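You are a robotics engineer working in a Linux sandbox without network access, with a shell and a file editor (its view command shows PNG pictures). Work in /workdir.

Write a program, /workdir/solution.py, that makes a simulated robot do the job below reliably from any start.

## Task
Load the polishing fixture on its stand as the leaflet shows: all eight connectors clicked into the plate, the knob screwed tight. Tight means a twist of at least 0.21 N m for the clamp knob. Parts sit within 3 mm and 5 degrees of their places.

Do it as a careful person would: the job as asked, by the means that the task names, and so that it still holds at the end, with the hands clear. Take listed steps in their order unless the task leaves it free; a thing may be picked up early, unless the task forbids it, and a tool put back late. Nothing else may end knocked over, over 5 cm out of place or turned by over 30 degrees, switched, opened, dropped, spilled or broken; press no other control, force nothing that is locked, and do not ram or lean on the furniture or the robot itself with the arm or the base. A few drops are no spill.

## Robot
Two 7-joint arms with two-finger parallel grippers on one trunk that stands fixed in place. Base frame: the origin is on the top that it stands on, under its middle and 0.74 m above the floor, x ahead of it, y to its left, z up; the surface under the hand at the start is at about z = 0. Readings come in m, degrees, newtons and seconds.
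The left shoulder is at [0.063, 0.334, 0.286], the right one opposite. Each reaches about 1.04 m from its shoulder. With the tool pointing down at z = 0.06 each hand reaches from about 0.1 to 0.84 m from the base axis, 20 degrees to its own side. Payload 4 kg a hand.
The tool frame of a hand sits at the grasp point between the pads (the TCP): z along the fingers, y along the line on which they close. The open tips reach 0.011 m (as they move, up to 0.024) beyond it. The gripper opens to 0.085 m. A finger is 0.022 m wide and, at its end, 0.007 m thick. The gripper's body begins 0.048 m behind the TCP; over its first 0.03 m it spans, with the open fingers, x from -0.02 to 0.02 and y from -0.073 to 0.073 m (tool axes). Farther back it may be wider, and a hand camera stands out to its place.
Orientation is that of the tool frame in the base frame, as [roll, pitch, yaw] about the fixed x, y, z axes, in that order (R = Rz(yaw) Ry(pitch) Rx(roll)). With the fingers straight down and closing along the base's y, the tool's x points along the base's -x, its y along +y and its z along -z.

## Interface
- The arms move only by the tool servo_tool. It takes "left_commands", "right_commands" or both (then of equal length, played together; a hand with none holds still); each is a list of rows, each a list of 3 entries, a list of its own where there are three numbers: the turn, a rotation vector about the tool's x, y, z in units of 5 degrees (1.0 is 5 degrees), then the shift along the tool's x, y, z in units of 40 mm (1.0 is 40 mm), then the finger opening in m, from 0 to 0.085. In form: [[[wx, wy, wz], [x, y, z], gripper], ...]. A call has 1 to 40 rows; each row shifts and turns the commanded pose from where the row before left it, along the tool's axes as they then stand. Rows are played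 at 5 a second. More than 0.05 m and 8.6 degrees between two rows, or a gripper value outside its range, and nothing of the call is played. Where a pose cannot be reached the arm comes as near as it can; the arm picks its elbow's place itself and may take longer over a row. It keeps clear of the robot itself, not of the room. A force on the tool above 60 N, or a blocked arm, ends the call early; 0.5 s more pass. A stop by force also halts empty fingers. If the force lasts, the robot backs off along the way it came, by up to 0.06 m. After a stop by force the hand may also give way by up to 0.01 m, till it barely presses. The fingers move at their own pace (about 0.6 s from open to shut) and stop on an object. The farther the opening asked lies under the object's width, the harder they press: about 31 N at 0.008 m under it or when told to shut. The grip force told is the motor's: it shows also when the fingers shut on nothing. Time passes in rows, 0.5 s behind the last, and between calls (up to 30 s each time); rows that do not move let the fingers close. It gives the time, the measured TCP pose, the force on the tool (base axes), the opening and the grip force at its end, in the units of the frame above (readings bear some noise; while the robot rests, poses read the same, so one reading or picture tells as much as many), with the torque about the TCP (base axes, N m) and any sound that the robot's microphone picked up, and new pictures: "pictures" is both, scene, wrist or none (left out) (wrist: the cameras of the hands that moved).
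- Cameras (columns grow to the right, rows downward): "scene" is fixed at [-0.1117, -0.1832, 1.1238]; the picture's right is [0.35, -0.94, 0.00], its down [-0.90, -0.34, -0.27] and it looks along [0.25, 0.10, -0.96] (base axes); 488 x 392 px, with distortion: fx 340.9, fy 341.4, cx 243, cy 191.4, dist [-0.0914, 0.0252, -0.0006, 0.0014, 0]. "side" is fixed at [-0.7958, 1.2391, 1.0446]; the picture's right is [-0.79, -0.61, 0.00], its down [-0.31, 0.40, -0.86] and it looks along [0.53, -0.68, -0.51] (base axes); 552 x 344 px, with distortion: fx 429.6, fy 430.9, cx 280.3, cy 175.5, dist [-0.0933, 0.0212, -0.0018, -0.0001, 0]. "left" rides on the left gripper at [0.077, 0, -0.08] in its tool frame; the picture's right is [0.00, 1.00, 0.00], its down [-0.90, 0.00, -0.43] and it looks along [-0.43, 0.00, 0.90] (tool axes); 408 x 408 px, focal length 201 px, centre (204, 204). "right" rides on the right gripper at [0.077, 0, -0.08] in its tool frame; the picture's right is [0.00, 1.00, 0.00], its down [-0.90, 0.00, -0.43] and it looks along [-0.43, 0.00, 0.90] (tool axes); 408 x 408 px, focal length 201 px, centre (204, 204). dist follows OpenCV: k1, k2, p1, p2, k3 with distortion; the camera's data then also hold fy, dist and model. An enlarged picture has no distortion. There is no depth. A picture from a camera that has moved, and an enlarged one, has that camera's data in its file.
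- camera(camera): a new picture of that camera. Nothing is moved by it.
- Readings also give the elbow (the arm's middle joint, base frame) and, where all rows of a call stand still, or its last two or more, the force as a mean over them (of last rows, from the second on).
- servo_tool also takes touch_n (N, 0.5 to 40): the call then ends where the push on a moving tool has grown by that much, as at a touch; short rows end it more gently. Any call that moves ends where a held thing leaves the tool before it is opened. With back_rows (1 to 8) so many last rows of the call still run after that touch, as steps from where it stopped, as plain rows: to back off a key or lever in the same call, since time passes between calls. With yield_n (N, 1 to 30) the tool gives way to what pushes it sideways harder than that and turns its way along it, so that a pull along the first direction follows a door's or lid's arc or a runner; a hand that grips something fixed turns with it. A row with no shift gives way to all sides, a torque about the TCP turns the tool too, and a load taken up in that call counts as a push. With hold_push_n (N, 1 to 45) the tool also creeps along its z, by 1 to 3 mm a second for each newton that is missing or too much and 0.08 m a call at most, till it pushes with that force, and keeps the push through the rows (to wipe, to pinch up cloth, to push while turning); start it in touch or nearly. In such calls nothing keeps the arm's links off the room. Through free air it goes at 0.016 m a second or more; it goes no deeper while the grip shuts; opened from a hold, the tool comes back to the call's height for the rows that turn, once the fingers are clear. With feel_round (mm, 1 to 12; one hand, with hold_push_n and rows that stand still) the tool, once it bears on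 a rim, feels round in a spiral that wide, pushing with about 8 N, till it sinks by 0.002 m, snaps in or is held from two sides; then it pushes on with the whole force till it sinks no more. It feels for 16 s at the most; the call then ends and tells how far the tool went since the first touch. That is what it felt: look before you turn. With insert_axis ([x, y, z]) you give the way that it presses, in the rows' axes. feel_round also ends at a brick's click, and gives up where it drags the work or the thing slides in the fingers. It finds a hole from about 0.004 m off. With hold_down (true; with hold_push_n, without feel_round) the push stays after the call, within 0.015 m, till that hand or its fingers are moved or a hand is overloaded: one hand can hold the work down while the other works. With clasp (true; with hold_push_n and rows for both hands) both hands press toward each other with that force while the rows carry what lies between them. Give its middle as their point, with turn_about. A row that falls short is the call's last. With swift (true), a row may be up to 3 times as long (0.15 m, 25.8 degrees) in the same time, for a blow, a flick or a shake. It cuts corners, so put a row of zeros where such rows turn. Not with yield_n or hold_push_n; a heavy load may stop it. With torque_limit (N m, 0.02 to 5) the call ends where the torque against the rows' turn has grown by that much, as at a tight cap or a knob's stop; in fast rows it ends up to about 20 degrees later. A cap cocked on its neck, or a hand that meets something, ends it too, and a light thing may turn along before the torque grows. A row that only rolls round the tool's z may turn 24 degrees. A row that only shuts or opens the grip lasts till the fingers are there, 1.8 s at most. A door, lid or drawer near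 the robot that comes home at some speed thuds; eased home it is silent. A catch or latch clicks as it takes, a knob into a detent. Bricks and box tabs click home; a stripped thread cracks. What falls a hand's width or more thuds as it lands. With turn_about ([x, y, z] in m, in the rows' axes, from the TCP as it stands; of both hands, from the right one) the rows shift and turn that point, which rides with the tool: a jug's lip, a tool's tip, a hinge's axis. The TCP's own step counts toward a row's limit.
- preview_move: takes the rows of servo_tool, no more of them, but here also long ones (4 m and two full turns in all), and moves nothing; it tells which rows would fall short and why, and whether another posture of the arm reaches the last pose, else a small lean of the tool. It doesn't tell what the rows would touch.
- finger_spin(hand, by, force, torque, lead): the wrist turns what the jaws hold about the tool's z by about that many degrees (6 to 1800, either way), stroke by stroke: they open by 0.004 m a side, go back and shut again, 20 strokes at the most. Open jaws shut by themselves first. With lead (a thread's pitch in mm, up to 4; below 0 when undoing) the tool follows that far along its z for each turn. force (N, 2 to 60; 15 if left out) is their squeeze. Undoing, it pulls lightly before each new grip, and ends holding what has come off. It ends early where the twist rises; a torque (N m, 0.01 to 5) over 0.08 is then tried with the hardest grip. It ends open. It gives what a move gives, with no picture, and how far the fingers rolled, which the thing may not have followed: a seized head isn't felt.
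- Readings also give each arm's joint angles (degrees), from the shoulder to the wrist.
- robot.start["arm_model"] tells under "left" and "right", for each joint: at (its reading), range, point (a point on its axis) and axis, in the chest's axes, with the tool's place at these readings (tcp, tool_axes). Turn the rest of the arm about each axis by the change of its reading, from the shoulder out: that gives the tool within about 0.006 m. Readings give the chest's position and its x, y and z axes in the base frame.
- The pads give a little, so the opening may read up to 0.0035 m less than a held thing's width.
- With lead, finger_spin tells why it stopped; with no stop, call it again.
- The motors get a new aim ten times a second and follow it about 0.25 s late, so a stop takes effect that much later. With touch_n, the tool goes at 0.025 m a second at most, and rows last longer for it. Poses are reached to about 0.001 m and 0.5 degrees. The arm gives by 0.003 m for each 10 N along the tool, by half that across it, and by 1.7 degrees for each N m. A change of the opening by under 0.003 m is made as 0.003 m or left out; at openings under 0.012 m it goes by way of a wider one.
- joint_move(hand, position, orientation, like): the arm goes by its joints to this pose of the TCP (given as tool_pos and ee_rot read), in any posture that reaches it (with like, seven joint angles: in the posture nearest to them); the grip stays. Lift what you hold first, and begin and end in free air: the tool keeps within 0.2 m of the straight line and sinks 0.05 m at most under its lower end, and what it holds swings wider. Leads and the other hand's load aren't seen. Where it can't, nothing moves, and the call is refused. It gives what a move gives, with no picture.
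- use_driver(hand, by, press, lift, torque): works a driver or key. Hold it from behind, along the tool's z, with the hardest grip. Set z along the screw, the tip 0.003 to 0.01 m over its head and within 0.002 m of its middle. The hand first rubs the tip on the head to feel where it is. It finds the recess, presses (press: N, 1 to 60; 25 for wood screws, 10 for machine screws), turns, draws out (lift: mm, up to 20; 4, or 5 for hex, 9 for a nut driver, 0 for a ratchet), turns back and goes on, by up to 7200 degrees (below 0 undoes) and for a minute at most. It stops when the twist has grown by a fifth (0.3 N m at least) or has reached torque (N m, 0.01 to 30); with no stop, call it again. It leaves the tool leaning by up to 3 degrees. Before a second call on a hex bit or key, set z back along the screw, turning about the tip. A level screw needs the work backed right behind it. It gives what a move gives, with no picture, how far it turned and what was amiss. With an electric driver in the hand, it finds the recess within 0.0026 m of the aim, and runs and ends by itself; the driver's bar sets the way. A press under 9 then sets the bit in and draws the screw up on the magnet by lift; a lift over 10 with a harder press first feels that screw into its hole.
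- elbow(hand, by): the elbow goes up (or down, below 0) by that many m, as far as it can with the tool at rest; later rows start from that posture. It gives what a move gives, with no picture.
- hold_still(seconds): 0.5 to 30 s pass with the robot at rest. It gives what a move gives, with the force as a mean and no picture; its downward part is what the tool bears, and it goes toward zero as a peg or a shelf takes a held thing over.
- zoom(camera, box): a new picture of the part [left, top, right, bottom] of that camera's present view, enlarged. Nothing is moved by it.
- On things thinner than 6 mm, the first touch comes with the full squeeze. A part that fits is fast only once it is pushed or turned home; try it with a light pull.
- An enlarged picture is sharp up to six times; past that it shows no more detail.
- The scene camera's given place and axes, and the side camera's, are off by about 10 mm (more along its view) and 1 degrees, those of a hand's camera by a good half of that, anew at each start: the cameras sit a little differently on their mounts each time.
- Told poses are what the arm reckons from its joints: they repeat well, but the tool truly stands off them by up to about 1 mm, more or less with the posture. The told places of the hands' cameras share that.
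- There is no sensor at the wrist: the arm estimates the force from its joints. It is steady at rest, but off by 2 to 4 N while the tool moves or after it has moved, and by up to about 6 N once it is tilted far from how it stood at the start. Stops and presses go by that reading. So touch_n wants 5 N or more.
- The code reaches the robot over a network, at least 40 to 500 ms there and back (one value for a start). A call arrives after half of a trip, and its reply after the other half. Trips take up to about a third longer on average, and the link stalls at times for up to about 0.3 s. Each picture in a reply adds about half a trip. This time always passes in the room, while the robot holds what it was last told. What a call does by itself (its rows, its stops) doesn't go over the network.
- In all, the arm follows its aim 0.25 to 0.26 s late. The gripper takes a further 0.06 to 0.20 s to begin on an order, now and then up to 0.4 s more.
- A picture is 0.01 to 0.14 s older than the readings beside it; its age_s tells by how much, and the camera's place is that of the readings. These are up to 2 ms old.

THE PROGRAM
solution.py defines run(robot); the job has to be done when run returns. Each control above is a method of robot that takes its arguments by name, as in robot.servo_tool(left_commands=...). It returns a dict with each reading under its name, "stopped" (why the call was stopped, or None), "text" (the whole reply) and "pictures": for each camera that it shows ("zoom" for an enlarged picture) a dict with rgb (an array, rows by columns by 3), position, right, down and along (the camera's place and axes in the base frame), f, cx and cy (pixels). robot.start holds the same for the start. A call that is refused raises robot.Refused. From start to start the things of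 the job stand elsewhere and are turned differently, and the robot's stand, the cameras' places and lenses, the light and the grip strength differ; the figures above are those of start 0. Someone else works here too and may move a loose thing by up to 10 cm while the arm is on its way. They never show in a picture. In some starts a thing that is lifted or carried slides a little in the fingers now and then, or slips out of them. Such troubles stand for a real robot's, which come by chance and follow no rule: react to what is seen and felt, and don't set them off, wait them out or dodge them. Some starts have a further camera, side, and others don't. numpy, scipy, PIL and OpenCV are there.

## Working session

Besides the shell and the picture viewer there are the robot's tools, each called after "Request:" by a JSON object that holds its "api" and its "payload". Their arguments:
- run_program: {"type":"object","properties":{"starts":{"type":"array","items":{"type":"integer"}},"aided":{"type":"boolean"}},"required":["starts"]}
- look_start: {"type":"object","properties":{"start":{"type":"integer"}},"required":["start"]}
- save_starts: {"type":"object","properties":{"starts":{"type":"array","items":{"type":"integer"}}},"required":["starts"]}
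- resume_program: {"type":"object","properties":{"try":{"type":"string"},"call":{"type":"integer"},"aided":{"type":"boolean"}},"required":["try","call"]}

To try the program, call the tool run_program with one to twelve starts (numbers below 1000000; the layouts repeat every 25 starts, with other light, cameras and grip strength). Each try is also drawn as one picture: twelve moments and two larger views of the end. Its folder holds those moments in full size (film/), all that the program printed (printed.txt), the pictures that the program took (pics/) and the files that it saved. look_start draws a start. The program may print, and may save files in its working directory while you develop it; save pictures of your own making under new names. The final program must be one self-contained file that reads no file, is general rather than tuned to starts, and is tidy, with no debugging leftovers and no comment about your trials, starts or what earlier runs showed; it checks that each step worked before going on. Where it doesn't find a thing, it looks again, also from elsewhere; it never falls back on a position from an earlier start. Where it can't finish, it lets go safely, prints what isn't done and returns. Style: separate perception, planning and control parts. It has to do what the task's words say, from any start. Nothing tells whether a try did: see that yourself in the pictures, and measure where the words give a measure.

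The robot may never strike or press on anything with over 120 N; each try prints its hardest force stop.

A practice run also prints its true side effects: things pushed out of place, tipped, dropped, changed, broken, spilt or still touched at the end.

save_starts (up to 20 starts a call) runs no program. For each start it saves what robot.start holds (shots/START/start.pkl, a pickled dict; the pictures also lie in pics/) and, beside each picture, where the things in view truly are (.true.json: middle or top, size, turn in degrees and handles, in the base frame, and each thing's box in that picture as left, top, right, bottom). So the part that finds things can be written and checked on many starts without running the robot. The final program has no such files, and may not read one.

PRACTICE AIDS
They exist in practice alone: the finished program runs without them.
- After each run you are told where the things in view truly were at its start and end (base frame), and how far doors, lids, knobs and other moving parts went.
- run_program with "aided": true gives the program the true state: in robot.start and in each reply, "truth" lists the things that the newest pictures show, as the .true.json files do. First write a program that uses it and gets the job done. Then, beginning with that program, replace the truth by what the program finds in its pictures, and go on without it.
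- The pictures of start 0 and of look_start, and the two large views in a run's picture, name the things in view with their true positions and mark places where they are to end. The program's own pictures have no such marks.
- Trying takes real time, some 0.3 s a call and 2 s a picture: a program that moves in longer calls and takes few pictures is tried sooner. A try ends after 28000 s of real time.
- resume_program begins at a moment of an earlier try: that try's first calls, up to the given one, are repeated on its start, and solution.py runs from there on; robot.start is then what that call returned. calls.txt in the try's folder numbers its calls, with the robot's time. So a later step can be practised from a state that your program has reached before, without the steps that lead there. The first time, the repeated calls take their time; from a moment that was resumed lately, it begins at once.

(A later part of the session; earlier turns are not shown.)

```bash
cd /workdir; cat ed.py; cat src/d2_conn.py; grep -n "PRINT\|DROP\|TRUTH\|silh" runs/044_start11/debug.txt | cut -c1-200 | head -50
```

```text
def sub(path, old, new, count=1):
    path='/workdir/'+path; s=open(path).read(); assert old in s, (path, old[:70]); open(path,'w').write(s.replace(old,new,count))
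def between(path, start, end, new):
    path='/workdir/'+path; s=open(path).read(); i=s.index(start); j=s.index(end,i) if end else len(s); open(path,'w').write(s[:i]+new+s[j:])


CONNECTOR_BODY = np.vstack([box_corners((-2.6, -2.1, 0), (2.6, 2.1, 1)), box_corners((-3.8, -3.3, 24), (3.8, 3.3, 25)),
                            box_corners((-4.5, -3.5, 1.9), (4.5, 3.5, 24.3)), box_corners((-4, -4, 1.9), (4, 4, 24.3))])
CONNECTOR_BOOT = np.vstack([ring_points(4.0, 26), ring_points(3.9, 34), ring_points(1.8, 55)])


def connector_outline(view, pose):
    """The silhouette of a connector's body and boot tip as this view sees it."""
    eye = apply(inverse(pose), view.eye) / MM

    def pixels(points):
        return view.project(apply(pose, points * MM)).astype(np.float32)

    rows = []
    for piece, other in ((CONNECTOR_BODY, CONNECTOR_BOOT), (CONNECTOR_BOOT, CONNECTOR_BODY)):
        corners, cover = piece[cv2.convexHull(pixels(piece), returnPoints=False)[:, 0]], cv2.convexHull(pixels(other))
        for start, end in zip(corners, np.roll(corners, 1, axis=0)):
            count = round(np.linalg.norm(end - start) / (1.8 if abs(end[2] - start[2]) > 5 else 0.7))
            if count and (piece is CONNECTOR_BODY or start[2] == end[2] == 55):
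                normal, inset = unit(np.cross(end - start, eye - start)), (end - start) / count / 2
                normal *= np.sign(normal @ (start - piece.mean(axis=0)))
                edge = line_edge(start + inset, end - inset, normal, count)
                rows += [row for row, pixel in zip(edge, pixels(edge[:, :3]))
                         if cv2.pointPolygonTest(cover, tuple(map(float, pixel)), True) < -2]
    return Outline(*rows)


def shows_connector(view, pose):
    """Whether the view is blue along a connector at this pose; None if it can't see there."""
    pixels = view.project(apply(pose, np.outer(np.linspace(14, 42, 15), UP) * MM))
    pixels = pixels[view.shows(pixels)]
    return bool(sample(view.is_blue(), pixels[None]).mean() > 0.4) if len(pixels) > 5 else None


def bluest_spot(view, near, reach):
    """The point of the table, within reach of a pose, that looks bluest in the view."""
    steps = np.arange(-reach, reach, 1.5 * MM)
    points = np.stack(np.broadcast_arrays(near[0, 3] + steps, near[1, 3] + steps[:, None], 0.0), axis=-1)
    pixels = view.project(points)
    blue = cv2.GaussianBlur(sample(view.is_blue(), pixels) * view.shows(pixels), None, 6)
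    return points[np.unravel_index(blue.argmax(), blue.shape)]


def widest_blue(view):
    """The pixels of the widest blue patch in a view, which leaves the other patches out from then on."""
    blue = ndimage.binary_opening(view.is_blue() * view.free, iterations=2)
    patches = ndimage.label(blue)[0]
    widest = blue & (patches == np.bincount(patches[blue], minlength=1).argmax())
    view.free[ndimage.binary_dilation(blue & ~widest, iterations=6)] = 0
    return np.argwhere(widest)[:, ::-1]


BEARINGS, CONNECTOR_CORNERS = ring_points(1.0, 0, 24)[:, :2].T, np.vstack([CONNECTOR_BODY[8:], CONNECTOR_BOOT]) * MM
LEVEL, LOOSE = np.array([1, 1, 0, 1, 0]), 1


class Silhouettes:
    """The widest blue patch in each of some views, told by how far it reaches in every direction."""

    def __init__(self, views):
        patches = [widest_blue(view) for view in views]
        self.views, self.are_seen = views, min(map(len, patches)) >= 100
        self.reaches = [np.max(pixels @ BEARINGS, axis=0, initial=-np.inf) + 0.5 for pixels in patches]

    def compare(self, pose):
        """By how many mm a connector at this pose would reach too far, and where that can be seen."""
        misses, shown = [], []
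        for view, reach in zip(self.views, self.reaches):
            pixels = view.project(apply(pose, CONNECTOR_CORNERS))
            misses += [(np.max(pixels @ BEARINGS, axis=0) - reach) / view.pixels_per_mm(pose[:3, 3])]
            shown += [view.shows(pixels[np.argmax(pixels @ BEARINGS, axis=0)])]
        return np.concatenate(misses), np.concatenate(shown)

    def fit(self, pose, free):
        """Move a connector onto the patches; free tells which of x, y, z, its heading and its lean may change."""
        def moved(change):
            shift, (yaw, lean) = (free * change)[:3] * MM, (free * change)[3:]
            turn = turning(yaw * UP) @ pose[:3, :3] @ turning((0, -lean, 0))
            return frame(apply(pose, 20 * MM * UP) + shift, turn) @ frame(-20 * MM * UP)

        def weighed(change):
            misses, shown = self.compare(moved(change))
            return misses * np.where(shown | (misses < 0), 1, 0.05)

        if not self.are_seen:
            return Fit(pose, 0.0, 0.0)
        for scale in (5, 0.4):
            pose = moved(least_squares(weighed, np.zeros(5), loss="cauchy", f_scale=scale, max_nfev=30).x)
        misses, shown = self.compare(pose)
        return Fit(pose, np.mean(shown / (1 + (misses / 0.8) ** 4)), shown.mean())


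def lowest_of(pose):
    return apply(pose, CONNECTOR_CORNERS)[:, 2].min()


def fit_silhouette(views, near, can_rest):
    """Fit a connector near a point.

    Poses in which it can rest are the likelier ones, and most of all those in which it stands or lies level.
    """
    def rated(fit, doubt):
        doubt += 0.15 * np.sin(np.radians(2 * lean_of(fit.pose))) ** 2
        return Fit(shifted(fit.pose, max(-lowest_of(fit.pose), 0) * UP), fit.score - doubt, fit.seen)

    silhouettes, lying = Silhouettes(views), frame((20 * MM, 0, 4 * MM), turning((0, -90, 0)))
    starts = [upright(*near), upright(*near, 45), *[upright(*near, yaw) @ lying for yaw in range(0, 360, 60)]]
    level = [silhouettes.fit(shifted(start, ledge * MM * UP), LEVEL) for ledge in (0, 8) for start in starts]
    loose = [silhouettes.fit(fit.pose, LOOSE) for fit in level[:len(starts)]]
    fits = [rated(fit, 0) for fit in level] + [rated(fit, 0.1) for fit in loose]
    return max(fits, key=lambda fit: fit.score + 0.2 * can_rest(fit.pose))


def slid_poses(tool, pose, step):
    """The poses of a held part that has slid sideways and down (mm) and swung between the pads, and those amounts."""
    pads = frame(apply(tool, (0, 0, 0.018)), np.column_stack([np.cross(UP, tool[:3, 1]), tool[:3, 1], -UP]))
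    ranges = np.arange(-6, 6.1, step), np.arange(-8, 16.1, step), np.arange(-10, 10.1, step) * 3
    slides = np.stack(np.meshgrid(*ranges), axis=-1).reshape(-1, 3)
    moves = np.tile(np.eye(4), (len(slides), 1, 1))
    moves[:, :3, :3], moves[:, [0, 2], 3] = rotations(np.eye(3)[1], slides[:, 2]), slides[:, :2] * MM
    return pads @ moves @ np.linalg.inv(pads) @ pose, slides


def fit_between_pads(view, outline, pose, reach, twist, loose):
    """One view hardly tells a part's depth, so its height and its swing are kept unless it is loose."""
    scale = view.pixels_per_mm(pose[:3, 3])
    windows = np.maximum(np.array([reach, 0.6 * reach, 0.7, 0.4, 0.3]) * scale, 2)
    axes = np.column_stack([unit(np.cross(UP, view.tool[:3, 1])), view.tool[:3, 1], UP])
    spread = (1.5, 0.8, 1.5 * loose, 1.0, 3 * loose, twist)
    return fit_outline([view], outline, pose, spread, windows, axes, max(0.7, 0.2 * scale))


def connector_support(view, poses):
    """For each pose, how well the blue between the fingers begins and ends where that connector would.

    Its body fills three lines side by side, which a connector in the background doesn't. The top face of its boot
    is left out, because it may shine grey.
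    """
    eye, step = apply(inverse(view.tool), view.eye), 0.05
    bearings = np.arange(15, 75, step)
    middle = np.outer(eye[2] + eye[0] / np.tan(np.radians(bearings)), UP)
    pixels = view.project(apply(view.tool, [middle + (0, y * MM, 0) for y in (0, -3.3, 3.3)]))
    blue = sample(view.is_blue(), pixels)
    slope = ndimage.gaussian_filter1d(np.log(sample(view.image, pixels) + 15), 2, axis=1, order=1)
    edge = np.tanh(np.linalg.norm(slope, axis=2) / 0.06)
    edge = 0.4 * edge + 0.6 * ndimage.maximum_filter1d(edge, 15)
    local = inverse(view.tool) @ poses
    corners = np.vstack([CONNECTOR_BODY, CONNECTOR_BOOT[::4]]) * MM
    x, z = (local[:, axis, :3] @ corners.T + local[:, axis, 3:] - eye[axis] for axis in (0, 2))
    spans = np.clip((np.degrees(np.arctan2(-x, z)) - bearings[0]) / step, 15, len(bearings) - 16).astype(int)
    foot, face, tip = spans.min(axis=1), spans[:, -4:].min(axis=1) - 8, spans.max(axis=1)
    total, wide = np.cumsum(blue[0]), blue.min(axis=0)
    share = (total[face] - total[foot]) / np.maximum(face - foot, 20)
    at_foot = edge.max(axis=0)[foot] + 0.7 * (wide[foot + 14] - wide[foot - 14])
    at_tip = edge[0, tip] - 0.4 * blue[0, tip + 14]
    return 4 * share + at_foot + at_tip


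STEADY, AT_KNOWN_HEIGHT, ANY_SLIDE = (1.5, 0, 0), (3, 0, 9), (6, 16, 30)


def fit_held_connector(view, pose, leeway):
    """leeway limits how far it may have slid sideways, slid down and swung. Seen end on, it doesn't show that.

    One that is held across the fingers isn't measured.
    """
    if view.tool[:3, 2] @ pose[:3, 2] > -0.66:
        return Fit(pose, 0.0, 0.0)
    poses, slides = slid_poses(view.tool, pose, 0.5)
    unlikely = 0.15 * np.linalg.norm(slides / (1.5, 6, 10), axis=1)
    unlikely += 0.6 * (leeway is ANY_SLIDE) * np.any(np.abs(slides) > STEADY, axis=1)
    unlikely[np.any(np.abs(slides) > leeway, axis=1)] = np.inf
    end_on = unit(view.eye - pose[:3, 3]) @ pose[:3, 2] > np.cos(np.radians(12))
    start = pose if end_on else poses[np.argmax(connector_support(view, poses) - unlikely)]
    view = copy.copy(view)
    view.free = np.ones_like(view.free)
    pad = (-11, 36), (11, 36), (11, 2), (6, -0.5), (-11, 0)
    for side in (-1, 1):
        view.hide(apply(view.tool, [(x * MM, side * (view.gap / 2 + out * MM), finger_reach(view.gap) - back * MM)
                                    for x, back in pad for out in (-0.7, 7)]))
    return fit_between_pads(view, connector_outline(view, start), start, 1.2, 0.5, False)


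def at_height(eye, pose, height):
    """The pose moved along the line of sight, which leaves it looking the same, until it has this height."""
    sight = pose[:3, 3] - eye
    return shifted(pose, sight * (height - pose[2, 3]) / sight[2])


def has_slid(before, after):
    """Whether two measures of a held part differ by more than their scatter."""
    swing, shift = np.linalg.norm((after - before)[:3, 2:], axis=0)
    return shift > 1.6 * MM or swing > np.radians(2.8)


def fit_held(view, kind, pose, leeway=ANY_SLIDE):
    """Fit a part that was last seen at this pose in the fingers. A round one may also have rolled between the pads."""
    if kind is CONNECTOR:
        return fit_held_connector(view, pose, leeway)
    outline = KNOB_CAP_OUTLINE if kind is KNOB else kind.outline

    def bettered(fit, starts):
        others = [fit_between_pads(view, outline, start, 2.5, 2, True) for start in starts]
        return max([fit, *others], key=lambda one: one.score + 0.1 * (one is fit))

    steady, slid = (fit_between_pads(view, outline, pose, 2.5, 2, loose) for loose in (False, True))
    if slid.score < 0.7:
        poses = slid_poses(view.tool, pose, 2)[0]
        reach = max(1.5, 1.2 * view.pixels_per_mm(pose[:3, 3]))
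        slid = bettered(slid, poses[np.argsort(-edge_support(view, view.brightness(), outline, poses, reach))[:8]])
    if slid.score < 0.7 and kind.period:
        slid = bettered(slid, [slid.pose @ upright(0, 0, 0, yaw) for yaw in range(-21, 22, 3)])
    if has_slid(pose, slid.pose) and (slid.score > steady.score + 0.05 or has_slid(pose, steady.pose)):
        return slid
    return slid if slid.score > steady.score + 0.15 else steady
21:[25 t37] PRINT Setback: the polishing plate isn't seen in its place.
75:[79 t111] DROP [290.25 -64.16 144.72]
78:[81 t113] TRUTH [] [([0.335, -0.18], -69.0), ([0.217, -0.187], -85.0)]
80:[82 t115] PRINT Setback: the connector slipped out.
83:[90 t120]   silh#43,40 mid[290.61 -63.03  39.8 ] lean3 dir-170 s0.45/0.69
85:[94 t125]   silh#46,40 mid[290.79 -67.45  39.53] lean9 dir106 s0.25/0.50
86:[94 t125]   silh#46,43 mid[293.65 -62.31  53.63] lean0 dir-157 s0.41/0.77
88:[98 t132]   silh#49,40 mid[290.81 -65.18  35.5 ] lean0 dir0 s0.45/0.73
89:[98 t132]   silh#49,43 mid[288.96 -63.66  34.35] lean3 dir-179 s0.59/1.00
90:[98 t132]   silh#49,46 mid[268.95 -59.23  12.  ] lean90 dir165 s0.36/0.98
93:[104 t146]   silh#53,43 mid[289.32 -63.51  33.64] lean5 dir-167 s0.44/0.77
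94:[104 t146]   silh#53,46 mid[292.13 -64.94  35.5 ] lean0 dir0 s0.24/0.54
95:[104 t146]   silh#53,49 mid[289.9  -63.63  34.67] lean5 dir175 s0.50/0.77
98:[109 t159]   silh#56,46 mid[289.45 -64.04  35.5 ] lean0 dir0 s0.40/0.77
99:[109 t159]   silh#56,49 mid[290.65 -63.86  35.43] lean4 dir-171 s0.62/1.00
100:[109 t159]   silh#56,53 mid[290.81 -63.88  35.5 ] lean0 dir0 s0.44/0.77
103:[114 t170]   silh#59,49 mid[292.37 -65.34  37.85] lean4 dir142 s0.56/1.00
104:[114 t170]   silh#59,53 mid[288.32 -43.12  12.  ] lean90 dir-74 s0.31/0.71
105:[114 t170]   silh#59,56 mid[291.25 -63.16  37.15] lean1 dir-150 s0.53/1.00
111:[124 t194]   silh#64,53 mid[  95.12 -259.5    27.5 ] lean0 dir0 s0.00/0.00
112:[124 t194]   silh#64,56 mid[  95.12 -259.5    27.5 ] lean0 dir0 s0.00/0.00
113:[124 t194]   silh#64,59 mid[  95.12 -259.5    27.5 ] lean0 dir0 s0.00/0.00
122:[139 t224]   silh#71,56 mid[291.35 -64.21  35.5 ] lean0 dir0 s0.67/1.00
123:[139 t224]   silh#71,59 mid[290.72 -64.84  38.06] lean0 dir112 s0.67/1.00
124:[139 t224]   silh#71,64 mid[299.12 -61.5   35.5 ] lean0 dir0 s0.00/0.00
132:[150 t252] PRINT EXP the connector isn't found
133:[150 t252] TRUTH [] [([0.335, -0.18], -69.0)]
170:[187 t314] DROP [316.64 -34.35 144.59]
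173:[189 t316] TRUTH [([0.389, -0.096, 0.005], -82.0, 90)] [([0.335, -0.18], -69.0), ([0.217, -0.187], -85.0)]
175:[190 t318] PRINT Setback: the connector slipped out.
178:[198 t324]   silh#90,87 mid[387.21 -94.87   4.5 ] lean90 dir-82 s0.49/0.50
180:[202 t329]   silh#93,87 mid[291.21 -64.33  35.93] lean3 dir-172 s0.51/0.75
181:[202 t329]   silh#93,90 mid[292.07 -64.03  35.5 ] lean0 dir0 s0.24/0.29
183:[206 t336]   silh#96,87 mid[291.57 -64.01  37.15] lean1 dir-179 s0.56/0.98
184:[206 t336]   silh#96,90 mid[291.38 -62.33  35.5 ] lean0 dir0 s0.30/0.50
185:[206 t336]   silh#96,93 mid[292.28 -63.88  35.5 ] lean0 dir0 s0.44/0.79
188:[212 t351]   silh#100,90 mid[319.94 -54.76  12.  ] lean90 dir8 s0.02/0.50
189:[212 t351]   silh#100,93 mid[291.98 -64.06  35.5 ] lean0 dir0 s0.24/0.33
190:[212 t351]   silh#100,96 mid[293.4  -49.71  23.98] lean79 dir91 s0.28/0.56
192:[216 t360]   silh#103,93 mid[ 121.44 -229.75   27.5 ] lean0 dir0 s0.00/0.00
193:[216 t360]   silh#103,96 mid[ 121.44 -229.75   27.5 ] lean0 dir0 s0.00/0.00
194:[216 t360]   silh#103,100 mid[ 121.44 -229.75   27.5 ] lean0 dir0 s0.00/0.00
201:[228 t381]   silh#109,96 mid[296.94 -67.75  35.5 ] lean0 dir0 s0.00/0.00
202:[228 t381]   silh#109,100 mid[296.94 -67.75  35.5 ] lean0 dir0 s0.00/0.00
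203:[228 t381]   silh#109,103 mid[296.94 -67.75  35.5 ] lean0 dir0 s0.00/0.00
213:[244 t412]   silh#116,100 mid[388.57 -94.97   7.52] lean89 dir-83 s0.53/0.65
214:[244 t412]   silh#116,103 mid[391.44 -85.75  27.5 ] lean0 dir0 s0.00/0.00
215:[244 t412]   silh#116,109 mid[391.44 -85.75  27.5 ] lean0 dir0 s0.00/0.00
317:[349 t590] DROP [214.58 -63.64 145.13]
320:[351 t593] TRUTH [([0.187, -0.093, 0.005], -7.0, 90)] [([0.217, -0.187], -85.0), ([0.335, -0.18], -69.0)]
```

```bash
cd /workdir; cat src/b_view.py src/c_parts.py; cat lv.py s6.py
```

```text
# ======================================================================================================
# Perception
# ======================================================================================================

SIGHT_LINE = frame((0.077, 0.0, -0.08), turning((0, -25.5, 0)))


def told_pose(picture):
    axes = np.stack([picture["right"], picture["down"], picture["along"]], axis=1)
    return frame(picture["position"], Rotation.from_matrix(axes).as_matrix())


class View:
    """A picture and the pose of its camera; a hand's picture also knows the tool's pose and the fingers' gap."""

    def __init__(self, picture, pose, tool=None, gap=None):
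        self.image = picture["rgb"].astype(np.float32)
        self.pose, self.tool, self.gap = pose, tool, gap
        self.focal = np.array([picture["f"], picture.get("fy", picture["f"])])
        self.centre = np.array([picture["cx"], picture["cy"]]) - 0.5
        self.distortion = picture.get("dist")
        self.size = np.array(self.image.shape[1::-1])
        self.free = np.ones(self.image.shape[:2], np.uint8)
        if gap is not None:
            for low, high in finger_boxes(gap):
                self.hide(apply(self.tool, box_corners(low - MM, high + MM)))

    @property
    def eye(self):
        return self.pose[:3, 3]

    def hide(self, points):
        """Leave out what lies behind a convex body."""
        pixels = np.clip(self.project(points), -1e4, 1e4)
        cv2.fillConvexPoly(self.free, cv2.convexHull(np.round(pixels).astype(np.int32)), 0)

    def project(self, points):
        local = (points - self.eye) @ self.pose[:3, :3]
        flat = local[..., :2] / np.maximum(local[..., 2:], 1e-4)
        if self.distortion is not None:
            k1, k2, p1, p2, k3 = self.distortion
            x, y = np.moveaxis(np.clip(flat, -2, 2), -1, 0)
            r2 = x * x + y * y
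            scale = 1 + r2 * (k1 + r2 * (k2 + r2 * k3))
            flat = np.stack([x * scale + 2 * p1 * x * y + p2 * (r2 + 2 * x * x),
                             y * scale + 2 * p2 * x * y + p1 * (r2 + 2 * y * y)], axis=-1)
        return flat * self.focal + self.centre

    def shows(self, pixels, border=2):
        inside = np.clip(pixels, border, self.size - 1 - border)
        column, row = np.moveaxis(inside.astype(int), -1, 0)
        return np.all(inside == pixels, axis=-1) & (self.free[row, column] > 0)

    def brightness(self):
        return np.log(self.image.mean(axis=2) + 15)

    def is_blue(self):
        image = cv2.GaussianBlur(self.image, None, 0.8)
        return (image @ np.float32([-0.5, -0.5, 1]) > 0.11 * (image.sum(axis=2) + 30)).astype(np.float32)

    def pixels_per_mm(self, point):
        return self.focal[0] * MM / max((point - self.eye) @ self.pose[:3, 2], 0.01)


def sample(image, pixels):
    return cv2.remap(image, pixels.astype(np.float32), None, cv2.INTER_LINEAR, borderMode=cv2.BORDER_REPLICATE)


class Outline:
    """Sample points on the edges of a part, in its own frame.

    Each has a tangent and an outward normal. Its contrast is 1 where the picture is brighter outside
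    the edge, -1 where it is darker and 0 where either can be. Its facing is 1 if the edge shows only
    while its normal faces the camera, -1 if only while it faces away, and 0 if it always shows.
    """

    def __init__(self, *pieces):
        self.rows = np.vstack(pieces)
        self.points = self.rows[:, 0:3] * MM
        self.tangents, self.normals = self.rows[:, 3:6], self.rows[:, 6:9]
        self.contrast, self.facing = self.rows[:, 9], self.rows[:, 10]


def edge_rows(points, tangents, normals, contrast, facing):
    ones = np.ones((len(points), 1))
    return np.hstack([points, ones * tangents, ones * normals, ones * contrast, ones * facing])


def line_edge(start, end, normal, count, contrast=0, facing=0):
    """Samples on a straight edge given in millimetres."""
    tangent = unit(np.subtract(end, start, dtype=float))
    return edge_rows(np.linspace(start, end, count), tangent, normal, contrast, facing)


def circle_edge(centre, radius, count, contrast=0, facing=0):
    """Samples on a level circle given in millimetres."""
    normals = np.array([heading(angle) for angle in np.arange(count) * 360 / count])
    return edge_rows(np.add(centre, radius * normals), np.cross(UP, normals), normals, contrast, facing)


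def polygon_edge(centre, sides, count, contrast=0, facing=0):
    """Samples on a level polygon; each side is (direction, distance, half length) in millimetres."""
    rows = []
    for direction, distance, half in sides:
        normal, along = heading(direction), heading(direction + 90) * half * 0.8
        middle = np.add(centre, normal * distance)
        rows.append(line_edge(middle - along, middle + along, normal, count, contrast, facing))
    return np.vstack(rows)


def rectangle_edge(centre, length, width, count, contrast=0, facing=0):
    x, y = length / 2, width / 2
    sides = [(0, x, y), (90, y, x), (180, x, y), (270, y, x)]
    return polygon_edge(centre, sides, count, contrast, facing)


def block_edge(centre, length, width, height, count, contrast):
    """The silhouette of a block: its foot on the near sides, its top on the far ones."""
    return np.vstack([rectangle_edge(centre, length, width, count, contrast, 1),
                      rectangle_edge(np.add(centre, height * UP), length, width, count, contrast, -1)])


def slope_kernel(offsets):
    weights = offsets * np.exp(-offsets * offsets / 1.3)
    return weights[None] / np.sum(offsets * weights)


PROFILE_STEP = 0.5
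SLOPE_KERNEL = slope_kernel(np.arange(-5, 6) * PROFILE_STEP)
FAINTEST_EDGE = 2.0


def find_edges(view, outline, pose, window):
    """Look across each visible sample for an edge.

    Gives the samples' indices, the normals in the picture, the pixels found and whether one was found.
    """
    points, turn = apply(pose, outline.points), pose[:3, :3].T
    normals = outline.normals @ turn
    pixels = view.project(points)
    visible = view.shows(pixels) & (outline.facing * np.sum((view.eye - points) * normals, axis=1) >= 0)
    index = np.flatnonzero(visible)
    if not len(index):
        return index, np.zeros((0, 2)), np.zeros((0, 2)), np.zeros(0, bool)
    points, pixels = points[index], pixels[index]
    along = unit(view.project(points + 1e-4 * outline.tangents[index] @ turn) - pixels)
    across = along[:, ::-1] * (1, -1)
    outward = view.project(points + 1e-4 * normals[index]) - pixels
    across *= np.where(np.sum(across * outward, axis=1) < 0, -1, 1)[:, None]
    reach = int(window / PROFILE_STEP) + 6
    offsets = np.arange(-reach, reach + 1) * PROFILE_STEP
    line = pixels[:, None] + across[:, None] * offsets[:, None]
    profile = sum(sample(view.image, line + side * along[:, None]) for side in (-1.2, 0, 1.2)) / 3
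    slope = cv2.filter2D(profile, -1, SLOPE_KERNEL)[:, 5:-5]
    strength = np.sqrt(np.mean(slope ** 2, axis=2))
    left, middle, right, offsets = strength[:, :-2], strength[:, 1:-1], strength[:, 2:], offsets[6:-6]
    peak = (middle >= left) & (middle > right) & (middle > FAINTEST_EDGE)
    peak &= outline.contrast[index, None] * slope[:, 1:-1].sum(axis=2) >= 0
    merit = peak * np.sqrt(middle) * np.exp(-0.5 * (offsets / window) ** 2)
    best = np.arange(len(index)), merit.argmax(axis=1)
    nudge = 0.5 * (left[best] - right[best]) / np.minimum(left[best] - 2 * middle[best] + right[best], -1e-6)
    found = pixels + across * (offsets[best[1]] + PROFILE_STEP * np.clip(nudge, -1, 1))[:, None]
    return index, across, found, peak[best]


@dataclass
class Fit:
    """A fitted pose, the share of the visible samples that lie on an edge, and the share that is visible."""
    pose: np.ndarray
    score: float
    seen: float


def fit_outline(views, outline, pose, spread, windows, axes=None, tolerance=0.8):
    """Move an outline onto the edges in the views.

    spread tells how far the pose may be off along (mm) and about (degrees) the given axes, the base's
    by default. windows are the pixels searched to either side, round by round.
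    """
    axes = np.eye(3) if axes is None else axes
    spread = np.maximum(spread, 1e-4)
    change = np.zeros(6)

    def moved(by):
        return frame(pose[:3, 3] + axes @ by[:3] * MM, turning(axes @ by[3:]) @ pose[:3, :3])

    def misses(by):
        at = moved(by)
        return np.concatenate([np.sum((view.project(apply(at, outline.points[index])) - found) * across, axis=1)
                               for view, (index, across, found, _) in zip(views, edges)])

    for window in windows:
        edges = [find_edges(view, outline, moved(change), window) for view in views]
        found_any = np.concatenate([edge[3] for edge in edges])
        if found_any.sum() < 5:
            return Fit(moved(change), 0.0, 0.0)
        miss = misses(change)
        jacobian = np.stack([(misses(change + 0.01 * step) - miss) / 0.01 for step in np.eye(6)], axis=1)
        step = np.zeros(6)
        for scale in window * np.array([1.0, 0.5, 0.3, 0.2, 0.15, 0.15]):
            weight = found_any / (1 + ((miss + jacobian @ step) / scale) ** 2) ** 2 / max(scale, 0.6) ** 2
            normal = (jacobian.T * weight) @ jacobian + np.diag(spread ** -2.0)
            step = -np.linalg.solve(normal, (jacobian.T * weight) @ miss + change / spread ** 2)
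        change += step
    on_edge = found_any & (np.abs(misses(change)) < tolerance)
    expected = len(views) * np.sum(np.where(outline.facing == 0, 1.0, 0.5))
    return Fit(moved(change), float(on_edge.mean()), len(on_edge) / expected)


SOCKET_SPOTS = np.array([48 * heading(22.5 + 45 * k) for k in range(8)])
SLOT_SPOTS = np.array([(42 * (k - 1.5), 0, 0) for k in range(4)])


def slab_edge(length, width, height, chamfer, count, contrast):
    return block_edge((0, 0, chamfer), length, width, height - 2 * chamfer, count, contrast)


def pedestal_edge(height, distance):
    return polygon_edge((0, 0, height), [(11.25 + 22.5 * k, distance, 7.2) for k in range(16)], 2, -1)


def ring_outline(radius):
    return Outline(circle_edge((0, 0, 13.8), radius - 0.1, 48), circle_edge((0, 0, 14), 6.7, 20, 1, -1),
                   circle_edge((0, 0, 14), 6.7, 20, 0, 1))


STAND_OUTLINE = Outline(slab_edge(160, 110, 8, 2, 18, 1), pedestal_edge(30, 36.3), pedestal_edge(29, 37.3))
PLATE_OUTLINE = Outline(circle_edge((0, 0, 10), 64.92, 80, 0, -1), circle_edge((0, 0, 10), 64.92, 40, 0, 1),
                        *[block_edge(spot + 10 * UP, 15.22, 14.2, 3, 4, 1) for spot in SOCKET_SPOTS],
                        *[circle_edge((side * 26, 0, 10), 4.58, 12) for side in (-1, 1)])
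GUIDE_OUTLINE = Outline(circle_edge((0, 0, 4), 62, 80, 0, -1), circle_edge((0, 0, 0), 62, 80, 0, 1),
                        *[circle_edge(spot + 4 * UP, 5.25, 12, 1) for spot in SOCKET_SPOTS])
HOLDER_OUTLINE = Outline(slab_edge(170, 44, 8, 1.5, 10, 0),
                         *[rectangle_edge(spot + 17 * UP, 16.78, 15.8, 4, -1) for spot in SLOT_SPOTS])
KNOB_OUTLINE = Outline(circle_edge((0, 0, 14), 15.5, 60, 1, -1), circle_edge((0, 0, 6), 15.85, 60, 1, 1))
KNOB_CAP_OUTLINE = Outline(circle_edge((0, 0, 17.4), 12.3, 40), circle_edge((0, 0, 16.2), 13.52, 40),
                           circle_edge((0, 0, 6), 15.85, 30, 1, 1))


def open_fingers_outline(gap):
    """The edges of both open fingertips that the hand's own camera sees, in the tool frame."""
    half = gap / 2 / MM
    pieces = []
    for side in (-1, 1):
        def at(x, out, z):
            return x, side * (half + out), z
        pieces += [line_edge(at(-10.73, 0, -24), at(-10.73, 0, 4), (-1, 0, 0), 20, 1),
                   line_edge(at(-5.5, 0, 11.32), at(5.5, 0, 11.32), (0, 0, 1), 10, 1),
                   line_edge(at(11.24, 1.53, -24.5), at(11.24, 1.5, 3), (0, side, 0), 20, 1),
                   line_edge(at(11.24, 6.57, -24.5), at(11.24, 6.53, -3), (0, side, 0), 16, -1),
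                   line_edge(at(11.24, 2, -26), at(11.24, 5.5, -26), (0, 0, 1), 8),
                   line_edge(at(9.7, 1.5, 10), at(9.7, 5.5, 10), (0, 0, 1), 8),
                   line_edge(at(6.5, 14.17, -22), at(6.5, 14.15, -12), (0, side, 0), 8, 1)]
    return Outline(*pieces)


def edge_support(view, channel, outline, poses, reach):
    """For each pose, how well a channel of the picture changes across the outline, reach pixels to either side."""
    grey = cv2.GaussianBlur(channel, None, reach / 2)
    turns = poses[:, :3, :3].transpose(0, 2, 1)
    points, normals = outline.points @ turns + poses[:, None, :3, 3], outline.normals @ turns
    pixels = view.project(points)
    across = unit(view.project(points + 1e-4 * outline.tangents @ turns) - pixels)[..., ::-1] * (1, -1)
    across *= np.sign(np.sum(across * (view.project(points + 1e-4 * normals) - pixels), axis=-1, keepdims=True)) * reach
    step = sample(grey, pixels + across) - sample(grey, pixels - across)
    step = np.where(outline.contrast == 0, np.abs(step), outline.contrast * step)
    visible = view.shows(pixels) & (outline.facing * np.sum((view.eye - points) * normals, axis=-1) >= 0)
    return np.mean(np.tanh(step / 0.3) * visible, axis=1)


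def find_mount(views):
    """Where the camera truly sits on the hand, from enlarged views of the open fingers."""
    outline, tool = open_fingers_outline(views[0].gap), views[0].tool
    for view in views:
        view.free[:] = 1
    across, along = np.arange(-10, 11) * 1.5 * MM, np.arange(-15, 16) * 2 * MM
    fits = []
    for depths in np.array_split(along, 10):
        shifts = np.array(list(itertools.product(across, across, depths))) @ views[0].pose[:3, :3].T
        poses = np.array([shifted(tool, shift) for shift in shifts])
        start = poses[np.argmax(sum(edge_support(view, view.brightness(), outline, poses, 5) for view in views))]
        fits.append(fit_outline(views, outline, start, (5, 5, 5, 0.7, 0.7, 0.7), (8, 6, 4, 3, 2, 2), tool[:3, :3]))
    best = max(fits, key=lambda fit: fit.score * fit.seen)
    return inverse(best.pose) @ views[0].pose, best.score


def board_outline():
    foot, top, side = np.array(LEAFLET_FOOT), np.array(LEAFLET_TOP), np.array([210.0, 0, 0])
    up = unit(top - foot)
    sides = [line_edge(foot + sign * side + 10 * up, top + sign * side - 10 * up, (sign, 0, 0), 20) for sign in (-1, 1)]
    return Outline(line_edge(foot - 0.95 * side, foot + 0.95 * side, -up, 30),
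                   line_edge(top - 0.95 * side, top + 0.95 * side, up, 20), *sides)


LEAFLET_FOOT, LEAFLET_TOP = (0, -96.5, 2), (0, 54.5, 265)


@dataclass(frozen=True, eq=False)
class Kind:
    """What a kind of part looks like.

    size is its length, width and height in mm, and it repeats after period degrees. A round part's
    profile lists radii and heights that enclose it. Its edges stray from its outline by rough mm.
    Shifted lengthwise by one of its echoes, it looks much the same.
    """
    name: str
    size: tuple
    period: float
    outline: Outline
    profile: tuple = ()
    rough: float = 0.3
    echoes: tuple = ()

    @property
    def is_round(self):
        return bool(self.profile)

    @property
    def radius(self):
        return (self.size[0] if self.is_round else np.hypot(*self.size[:2])) / 2 * MM

    def covers(self, point):
        """Whether a point, given in the part's frame, lies over its footprint."""
        if self.is_round:
            return np.hypot(*point[:2]) < self.radius
        return np.all(np.abs(point[:2]) < np.multiply(self.size[:2], MM / 2))

    def hull(self, grow=0.0):
        """Points that enclose the part, with grow mm to spare."""
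        if self.is_round:
            return np.vstack([ring_points(radius + grow, height) for radius, height in self.profile]) * MM
        length, width, height = np.add(self.size, (2 * grow, 2 * grow, grow))
        return box_corners((-length / 2, -width / 2, -grow), (length / 2, width / 2, height)) * MM


STAND = Kind("stand", (160, 110, 40), 180, STAND_OUTLINE)
HOLDER = Kind("connector holder", (170, 44, 17), 180, HOLDER_OUTLINE, echoes=(-42, 42))
PLATE = Kind("polishing plate", (130, 130, 95), 180, PLATE_OUTLINE, ((65, 0), (65, 13), (6, 95)))
GUIDE = Kind("boot guide", (124, 124, 28.5), 45, GUIDE_OUTLINE, ((62, 0), (62, 4), (15, 28.5)))
LARGE_RING = Kind("large ring weight", (56, 56, 14), 0, ring_outline(28), ((28, 0), (28, 14)))
SMALL_RING = Kind("small ring weight", (42, 42, 14), 0, ring_outline(21), ((21, 0), (21, 14)))
KNOB = Kind("clamp knob", (32, 32, 18), 0, KNOB_OUTLINE, ((16, 0), (16, 18)), 0.5)
CONNECTOR = Kind("connector", (9, 8, 55), 180, None)
LEAFLET = Kind("leaflet", (420, 193, 265), 360, board_outline())
# view logged pictures: python3 lv.py run n n n ... [-c cols] [-s scale] [-n (no overlay)]
from dev import *
G=globals(); load('a','b','c','d','d2','e','f','g')
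CAMERA_MOUNT = frame((0.077, 0.0, -0.0796), np.array([[0, -0.90254, -0.43061], [1, 0, 0], [0, -0.43061, 0.90254]]))
KINDS={k.name:k for k in (STAND,HOLDER,PLATE,GUIDE,LARGE_RING,SMALL_RING,KNOB,CONNECTOR,LEAFLET)}
_C={}
def log(run):
    if run not in _C: _C[run]=pickle.load(open(f'/workdir/runs/{run}/log.pkl','rb'))
    return _C[run]
def view_of(e):
    pic=dict(e['pic'],rgb=cv2.imdecode(np.frombuffer(e['jpg'],np.uint8),1)[...,::-1])
    if 'pose' in e: return View(pic,e['pose'],e['tool'],e['gap'])
    if e['mount'] is None: return View(pic,e['drift']@told_pose(pic))
    T=told_pose(pic)@inverse(CAMERA_MOUNT); return View(pic,T@e['mount'],T,e['gap'])
def picture(e,overlay=True,scale=1.0,gamma=1.0):
    v=view_of(e); im=cv2.resize((255*(np.clip(v.image[...,::-1],0,255)/255)**gamma).astype(np.uint8),None,fx=scale,fy=scale,interpolation=cv2.INTER_CUBIC)
    if overlay:
        for tag,name,pin,pout,s in e['fits']:
            k=KINDS[name]; o=KNOB_CAP_OUTLINE if k is KNOB and tag=='held' else k.outline or connector_outline(v,pout)
            im=draw(G,v,o,pout,scale=scale,im=im)
    cv2.putText(im,str(e['n']),(4,16),0,.55,(0,255,255),2)
    return im
if __name__=='__main__':
    a=sys.argv[1:]; opt=lambda k,d:(float(a.pop(a.index(k)+1)),a.remove(k))[0] if k in a else d
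    c=int(opt('-c',3)); s=opt('-s',1.0); gm=opt('-g',1.0); ov='-n' not in a; a=[x for x in a if x!='-n']
    L=log(a[0]); mont([picture(L[int(n)-1],ov,s,gm) for n in a[1:]],'v/a.png',c,1)
from p2 import *
import lv
from lv import log, view_of
exec(open('src/d2_conn.py').read())
st,W,K=build(6); arms=[A(sd,K[sd],REST) for sd in K]; P=Planner(W,arms); S,PL=W.one(STAND),W.one(PLATE)
for a in arms: a.gap=.017
PL.put(S.pose@upright(0,0,.03),S)
H=min(W.all(HOLDER),key=lambda h:apart(h.pose,upright(.239,-.193))); cons=sorted(W.on(H),key=lambda c:-c.pose[1,3])
cons[0].put(upright(.272,-.045,.0335),PL); c=cons[1]
import final as F
class L: pass
lk=L(); lk.world=W
for n in ('is_free','over_things','can_rest','without_other_blue'):
    import types; f=getattr(F.Lookout,n); setattr(lk,n,types.MethodType(types.FunctionType(f.__code__,globals()),lk))
LG=log('041_start106')
def V(n):
    e=LG[n-1]; pic=dict(e['pic'],rgb=cv2.imdecode(np.frombuffer(e['jpg'],np.uint8),1)[...,::-1]); return lk.without_other_blue(View(pic,e['pose'],e['tool'],e['gap']),c)
def d(p): return f"mid{apply(p,(0,0,.0275))/MM} lean{lean_of(p):.0f} dir{np.degrees(np.arctan2(p[1,2],p[0,2])):.1f}"
for a,b in ((45,36),(45,42),(42,36),(57,51)):
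    t0=time.time(); v=V(a); f=fit_silhouette([v,V(b)],np.array([.228,-.098,0]),lk.can_rest); afl=0 if lk.over_things(f.pose) else lowest_of(f.pose)
    pose=at_height(v.eye,f.pose,f.pose[2,3]-afl); print(a,b,d(f.pose),f"{f.score:.2f}/{f.seen:.2f}",'->',d(pose),f"{time.time()-t0:.1f}s")
    if a==45 and b==42: first=pose
for ns,p in (((47,48),first),((59,60,62,63,65,66),pose)):
    for n in ns:
        f=Silhouettes([V(n)]).fit(p,LEVEL); print(n,d(f.pose),f"{f.score:.2f}/{f.seen:.2f}"); p=f.pose
c.put(first)
for k in range(4):
    t=P.righting(c,None)
    if not t: print(None); break
    print(t.arm.side,t.pick.grasp.way,t.pick.grasp.width,(t.place.target.pose-c.pose)[:3,3]/MM)
    if t.pick.grasp.width: break
    c.put(t.place.target.pose)
c.put(first); obstacles=P.clutter([c],.12); shadows = obstacles * (1, 1, 0, 1) + np.outer(obstacles[:, 2], (0, 0, 0, 0.3))
print(CONNECTOR.radius)
def ball_room(poses,obs):
    b=np.array([moved_balls(p,BODIES[CONNECTOR]) for p in poses]); return (np.linalg.norm(b[:,:,None,:3]-obs[:,:3],axis=-1)-b[:,:,None,3]-obs[:,3]).min(axis=(1,2))
for ang in (-15,-7.5,0,7.5,15):
    poses=np.array([shifted(c.pose,x*heading(ang)) for x in DRAG_STEPS[::2]])
    print(ang,(load_room(poses,CONNECTOR,obstacles,-FAR)*1e3).round(),(ball_room(poses,obstacles)*1e3).round(),(load_room(poses,CONNECTOR,shadows,-FAR)*1e3).round())
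c.put(first); gains={}
for angle in range(0, 360, 15):
    poses = np.array([shifted(c.pose, step * heading(angle)) for step in DRAG_STEPS])
    rooms, hand_rooms = body_room(poses, CONNECTOR, obstacles), load_room(poses, CONNECTOR, shadows, -FAR)
    brushing = np.maximum.accumulate(np.maximum(min(rooms[0], 0) - rooms, 0))
    merits = np.where(brushing > 6 * MM, 0, hand_rooms - hand_rooms[0] - brushing - DRAG_STEPS / 20)
    if merits.max()>0:
        th=Thing(CONNECTOR,poses[min(merits.argmax(),9)]); tr=P.transfers([c],[th],presses(c),None)
        print(angle,merits.argmax()*5,round(merits.max()*1e3,1),round(brushing[merits.argmax()]*1e3,1),[(t.arm.side,t.pick.grasp.way,round(t.cost)) for t in tr])
```

```bash
cd /workdir; python3 lv.py 044_start11 40 43 46 49 53 56 59 71 -c 4 -n; grep -n "PRINT\|DROP\|TRUTH\|silh" runs/044_start6/debug.txt | cut -c1-200 | head -60
```

```text
68:[72 t97] DROP [ 239.27 -105.39  144.79]
71:[74 t100] TRUTH [([0.227, -0.087, 0.009], 55.0, 79)] [([0.163, -0.107], -88.0), ([0.239, -0.193], -84.0)]
73:[75 t101] PRINT Setback: the connector slipped out.
76:[83 t107]   silh#40,37 mid[226.5  -86.54  11.47] lean80 dir145 s0.61/0.75
86:[95 t134] PRINT Setback: the fingers didn't close on the connector.
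89:[103 t139]   silh#49,46 mid[226.06 -88.36  10.65] lean82 dir151 s0.49/0.62
91:[107 t144]   silh#52,46 mid[224.96 -87.95  12.  ] lean90 dir155 s0.60/1.00
92:[107 t144]   silh#52,49 mid[224.72 -88.49  10.08] lean78 dir150 s0.55/0.75
94:[111 t151]   silh#55,46 mid[225.01 -88.74  12.  ] lean90 dir150 s0.68/1.00
95:[111 t151]   silh#55,49 mid[225.04 -88.94  10.84] lean76 dir152 s0.58/0.77
96:[111 t151]   silh#55,52 mid[224.81 -88.67  10.78] lean82 dir151 s0.80/1.00
174:[192 t274] DROP [278.12 -50.55 144.23]
177:[194 t277] TRUTH [([0.371, -0.144, 0.005], -172.0, 90)] [([0.163, -0.107], -88.0), ([0.239, -0.193], -84.0)]
179:[195 t279] PRINT Setback: the connector slipped out.
182:[203 t284]   silh#82,79 mid[ 370.66 -143.13    6.25] lean90 dir-172 s0.84/1.00
287:[311 t458] DROP [188.81 -36.44 144.52]
290:[313 t460] TRUTH [([0.181, -0.052, 0.013], -36.0, 76)] [([0.163, -0.107], -88.0), ([0.239, -0.193], -84.0)]
292:[314 t462] PRINT Setback: the connector slipped out.
295:[322 t468]   silh#115,112 mid[  -5.89 -231.47   27.5 ] lean0 dir0 s0.00/0.00
297:[326 t472]   silh#118,112 mid[181.76 -52.83  24.75] lean106 dir-122 s0.54/1.00
298:[326 t472]   silh#118,115 mid[174.11 -64.97  35.5 ] lean0 dir0 s0.00/0.00
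300:[330 t478]   silh#121,112 mid[182.18 -52.48  13.74] lean77 dir-122 s0.67/1.00
301:[330 t478]   silh#121,115 mid[180.11 -42.47  35.5 ] lean0 dir0 s0.00/0.00
302:[330 t478]   silh#121,118 mid[182.88 -52.7   14.53] lean83 dir-126 s0.58/1.00
307:[338 t499]   silh#125,115 mid[  -5.89 -231.47   27.5 ] lean0 dir0 s0.00/0.00
308:[338 t499]   silh#125,118 mid[  -5.89 -231.47   27.5 ] lean0 dir0 s0.00/0.00
309:[338 t499]   silh#125,121 mid[  -5.89 -231.47   27.5 ] lean0 dir0 s0.00/0.00
311:[342 t502]   silh#128,118 mid[  -5.89 -231.47   27.5 ] lean0 dir0 s0.00/0.00
312:[342 t502]   silh#128,121 mid[  -5.89 -231.47   27.5 ] lean0 dir0 s0.00/0.00
313:[342 t502]   silh#128,125 mid[  -5.89 -231.47   27.5 ] lean0 dir0 s0.00/0.00
320:[354 t523]   silh#134,121 mid[182.05 -52.95  15.38] lean78 dir-123 s0.57/1.00
321:[354 t523]   silh#134,125 mid[186.86 -39.96   4.5 ] lean90 dir-60 s-0.00/0.00
322:[354 t523]   silh#134,128 mid[186.86 -39.96   4.5 ] lean90 dir-60 s-0.00/0.00
325:[359 t531]   silh#137,125 mid[  -5.89 -231.47   27.5 ] lean0 dir0 s0.00/0.00
326:[359 t531]   silh#137,128 mid[  -5.89 -231.47   27.5 ] lean0 dir0 s0.00/0.00
327:[359 t531]   silh#137,134 mid[  -5.89 -231.47   27.5 ] lean0 dir0 s0.00/0.00
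344:[383 t582] PRINT EXP the connector isn't found
345:[383 t582] TRUTH [([0.181, -0.052, 0.013], -36.0, 76)] []
```

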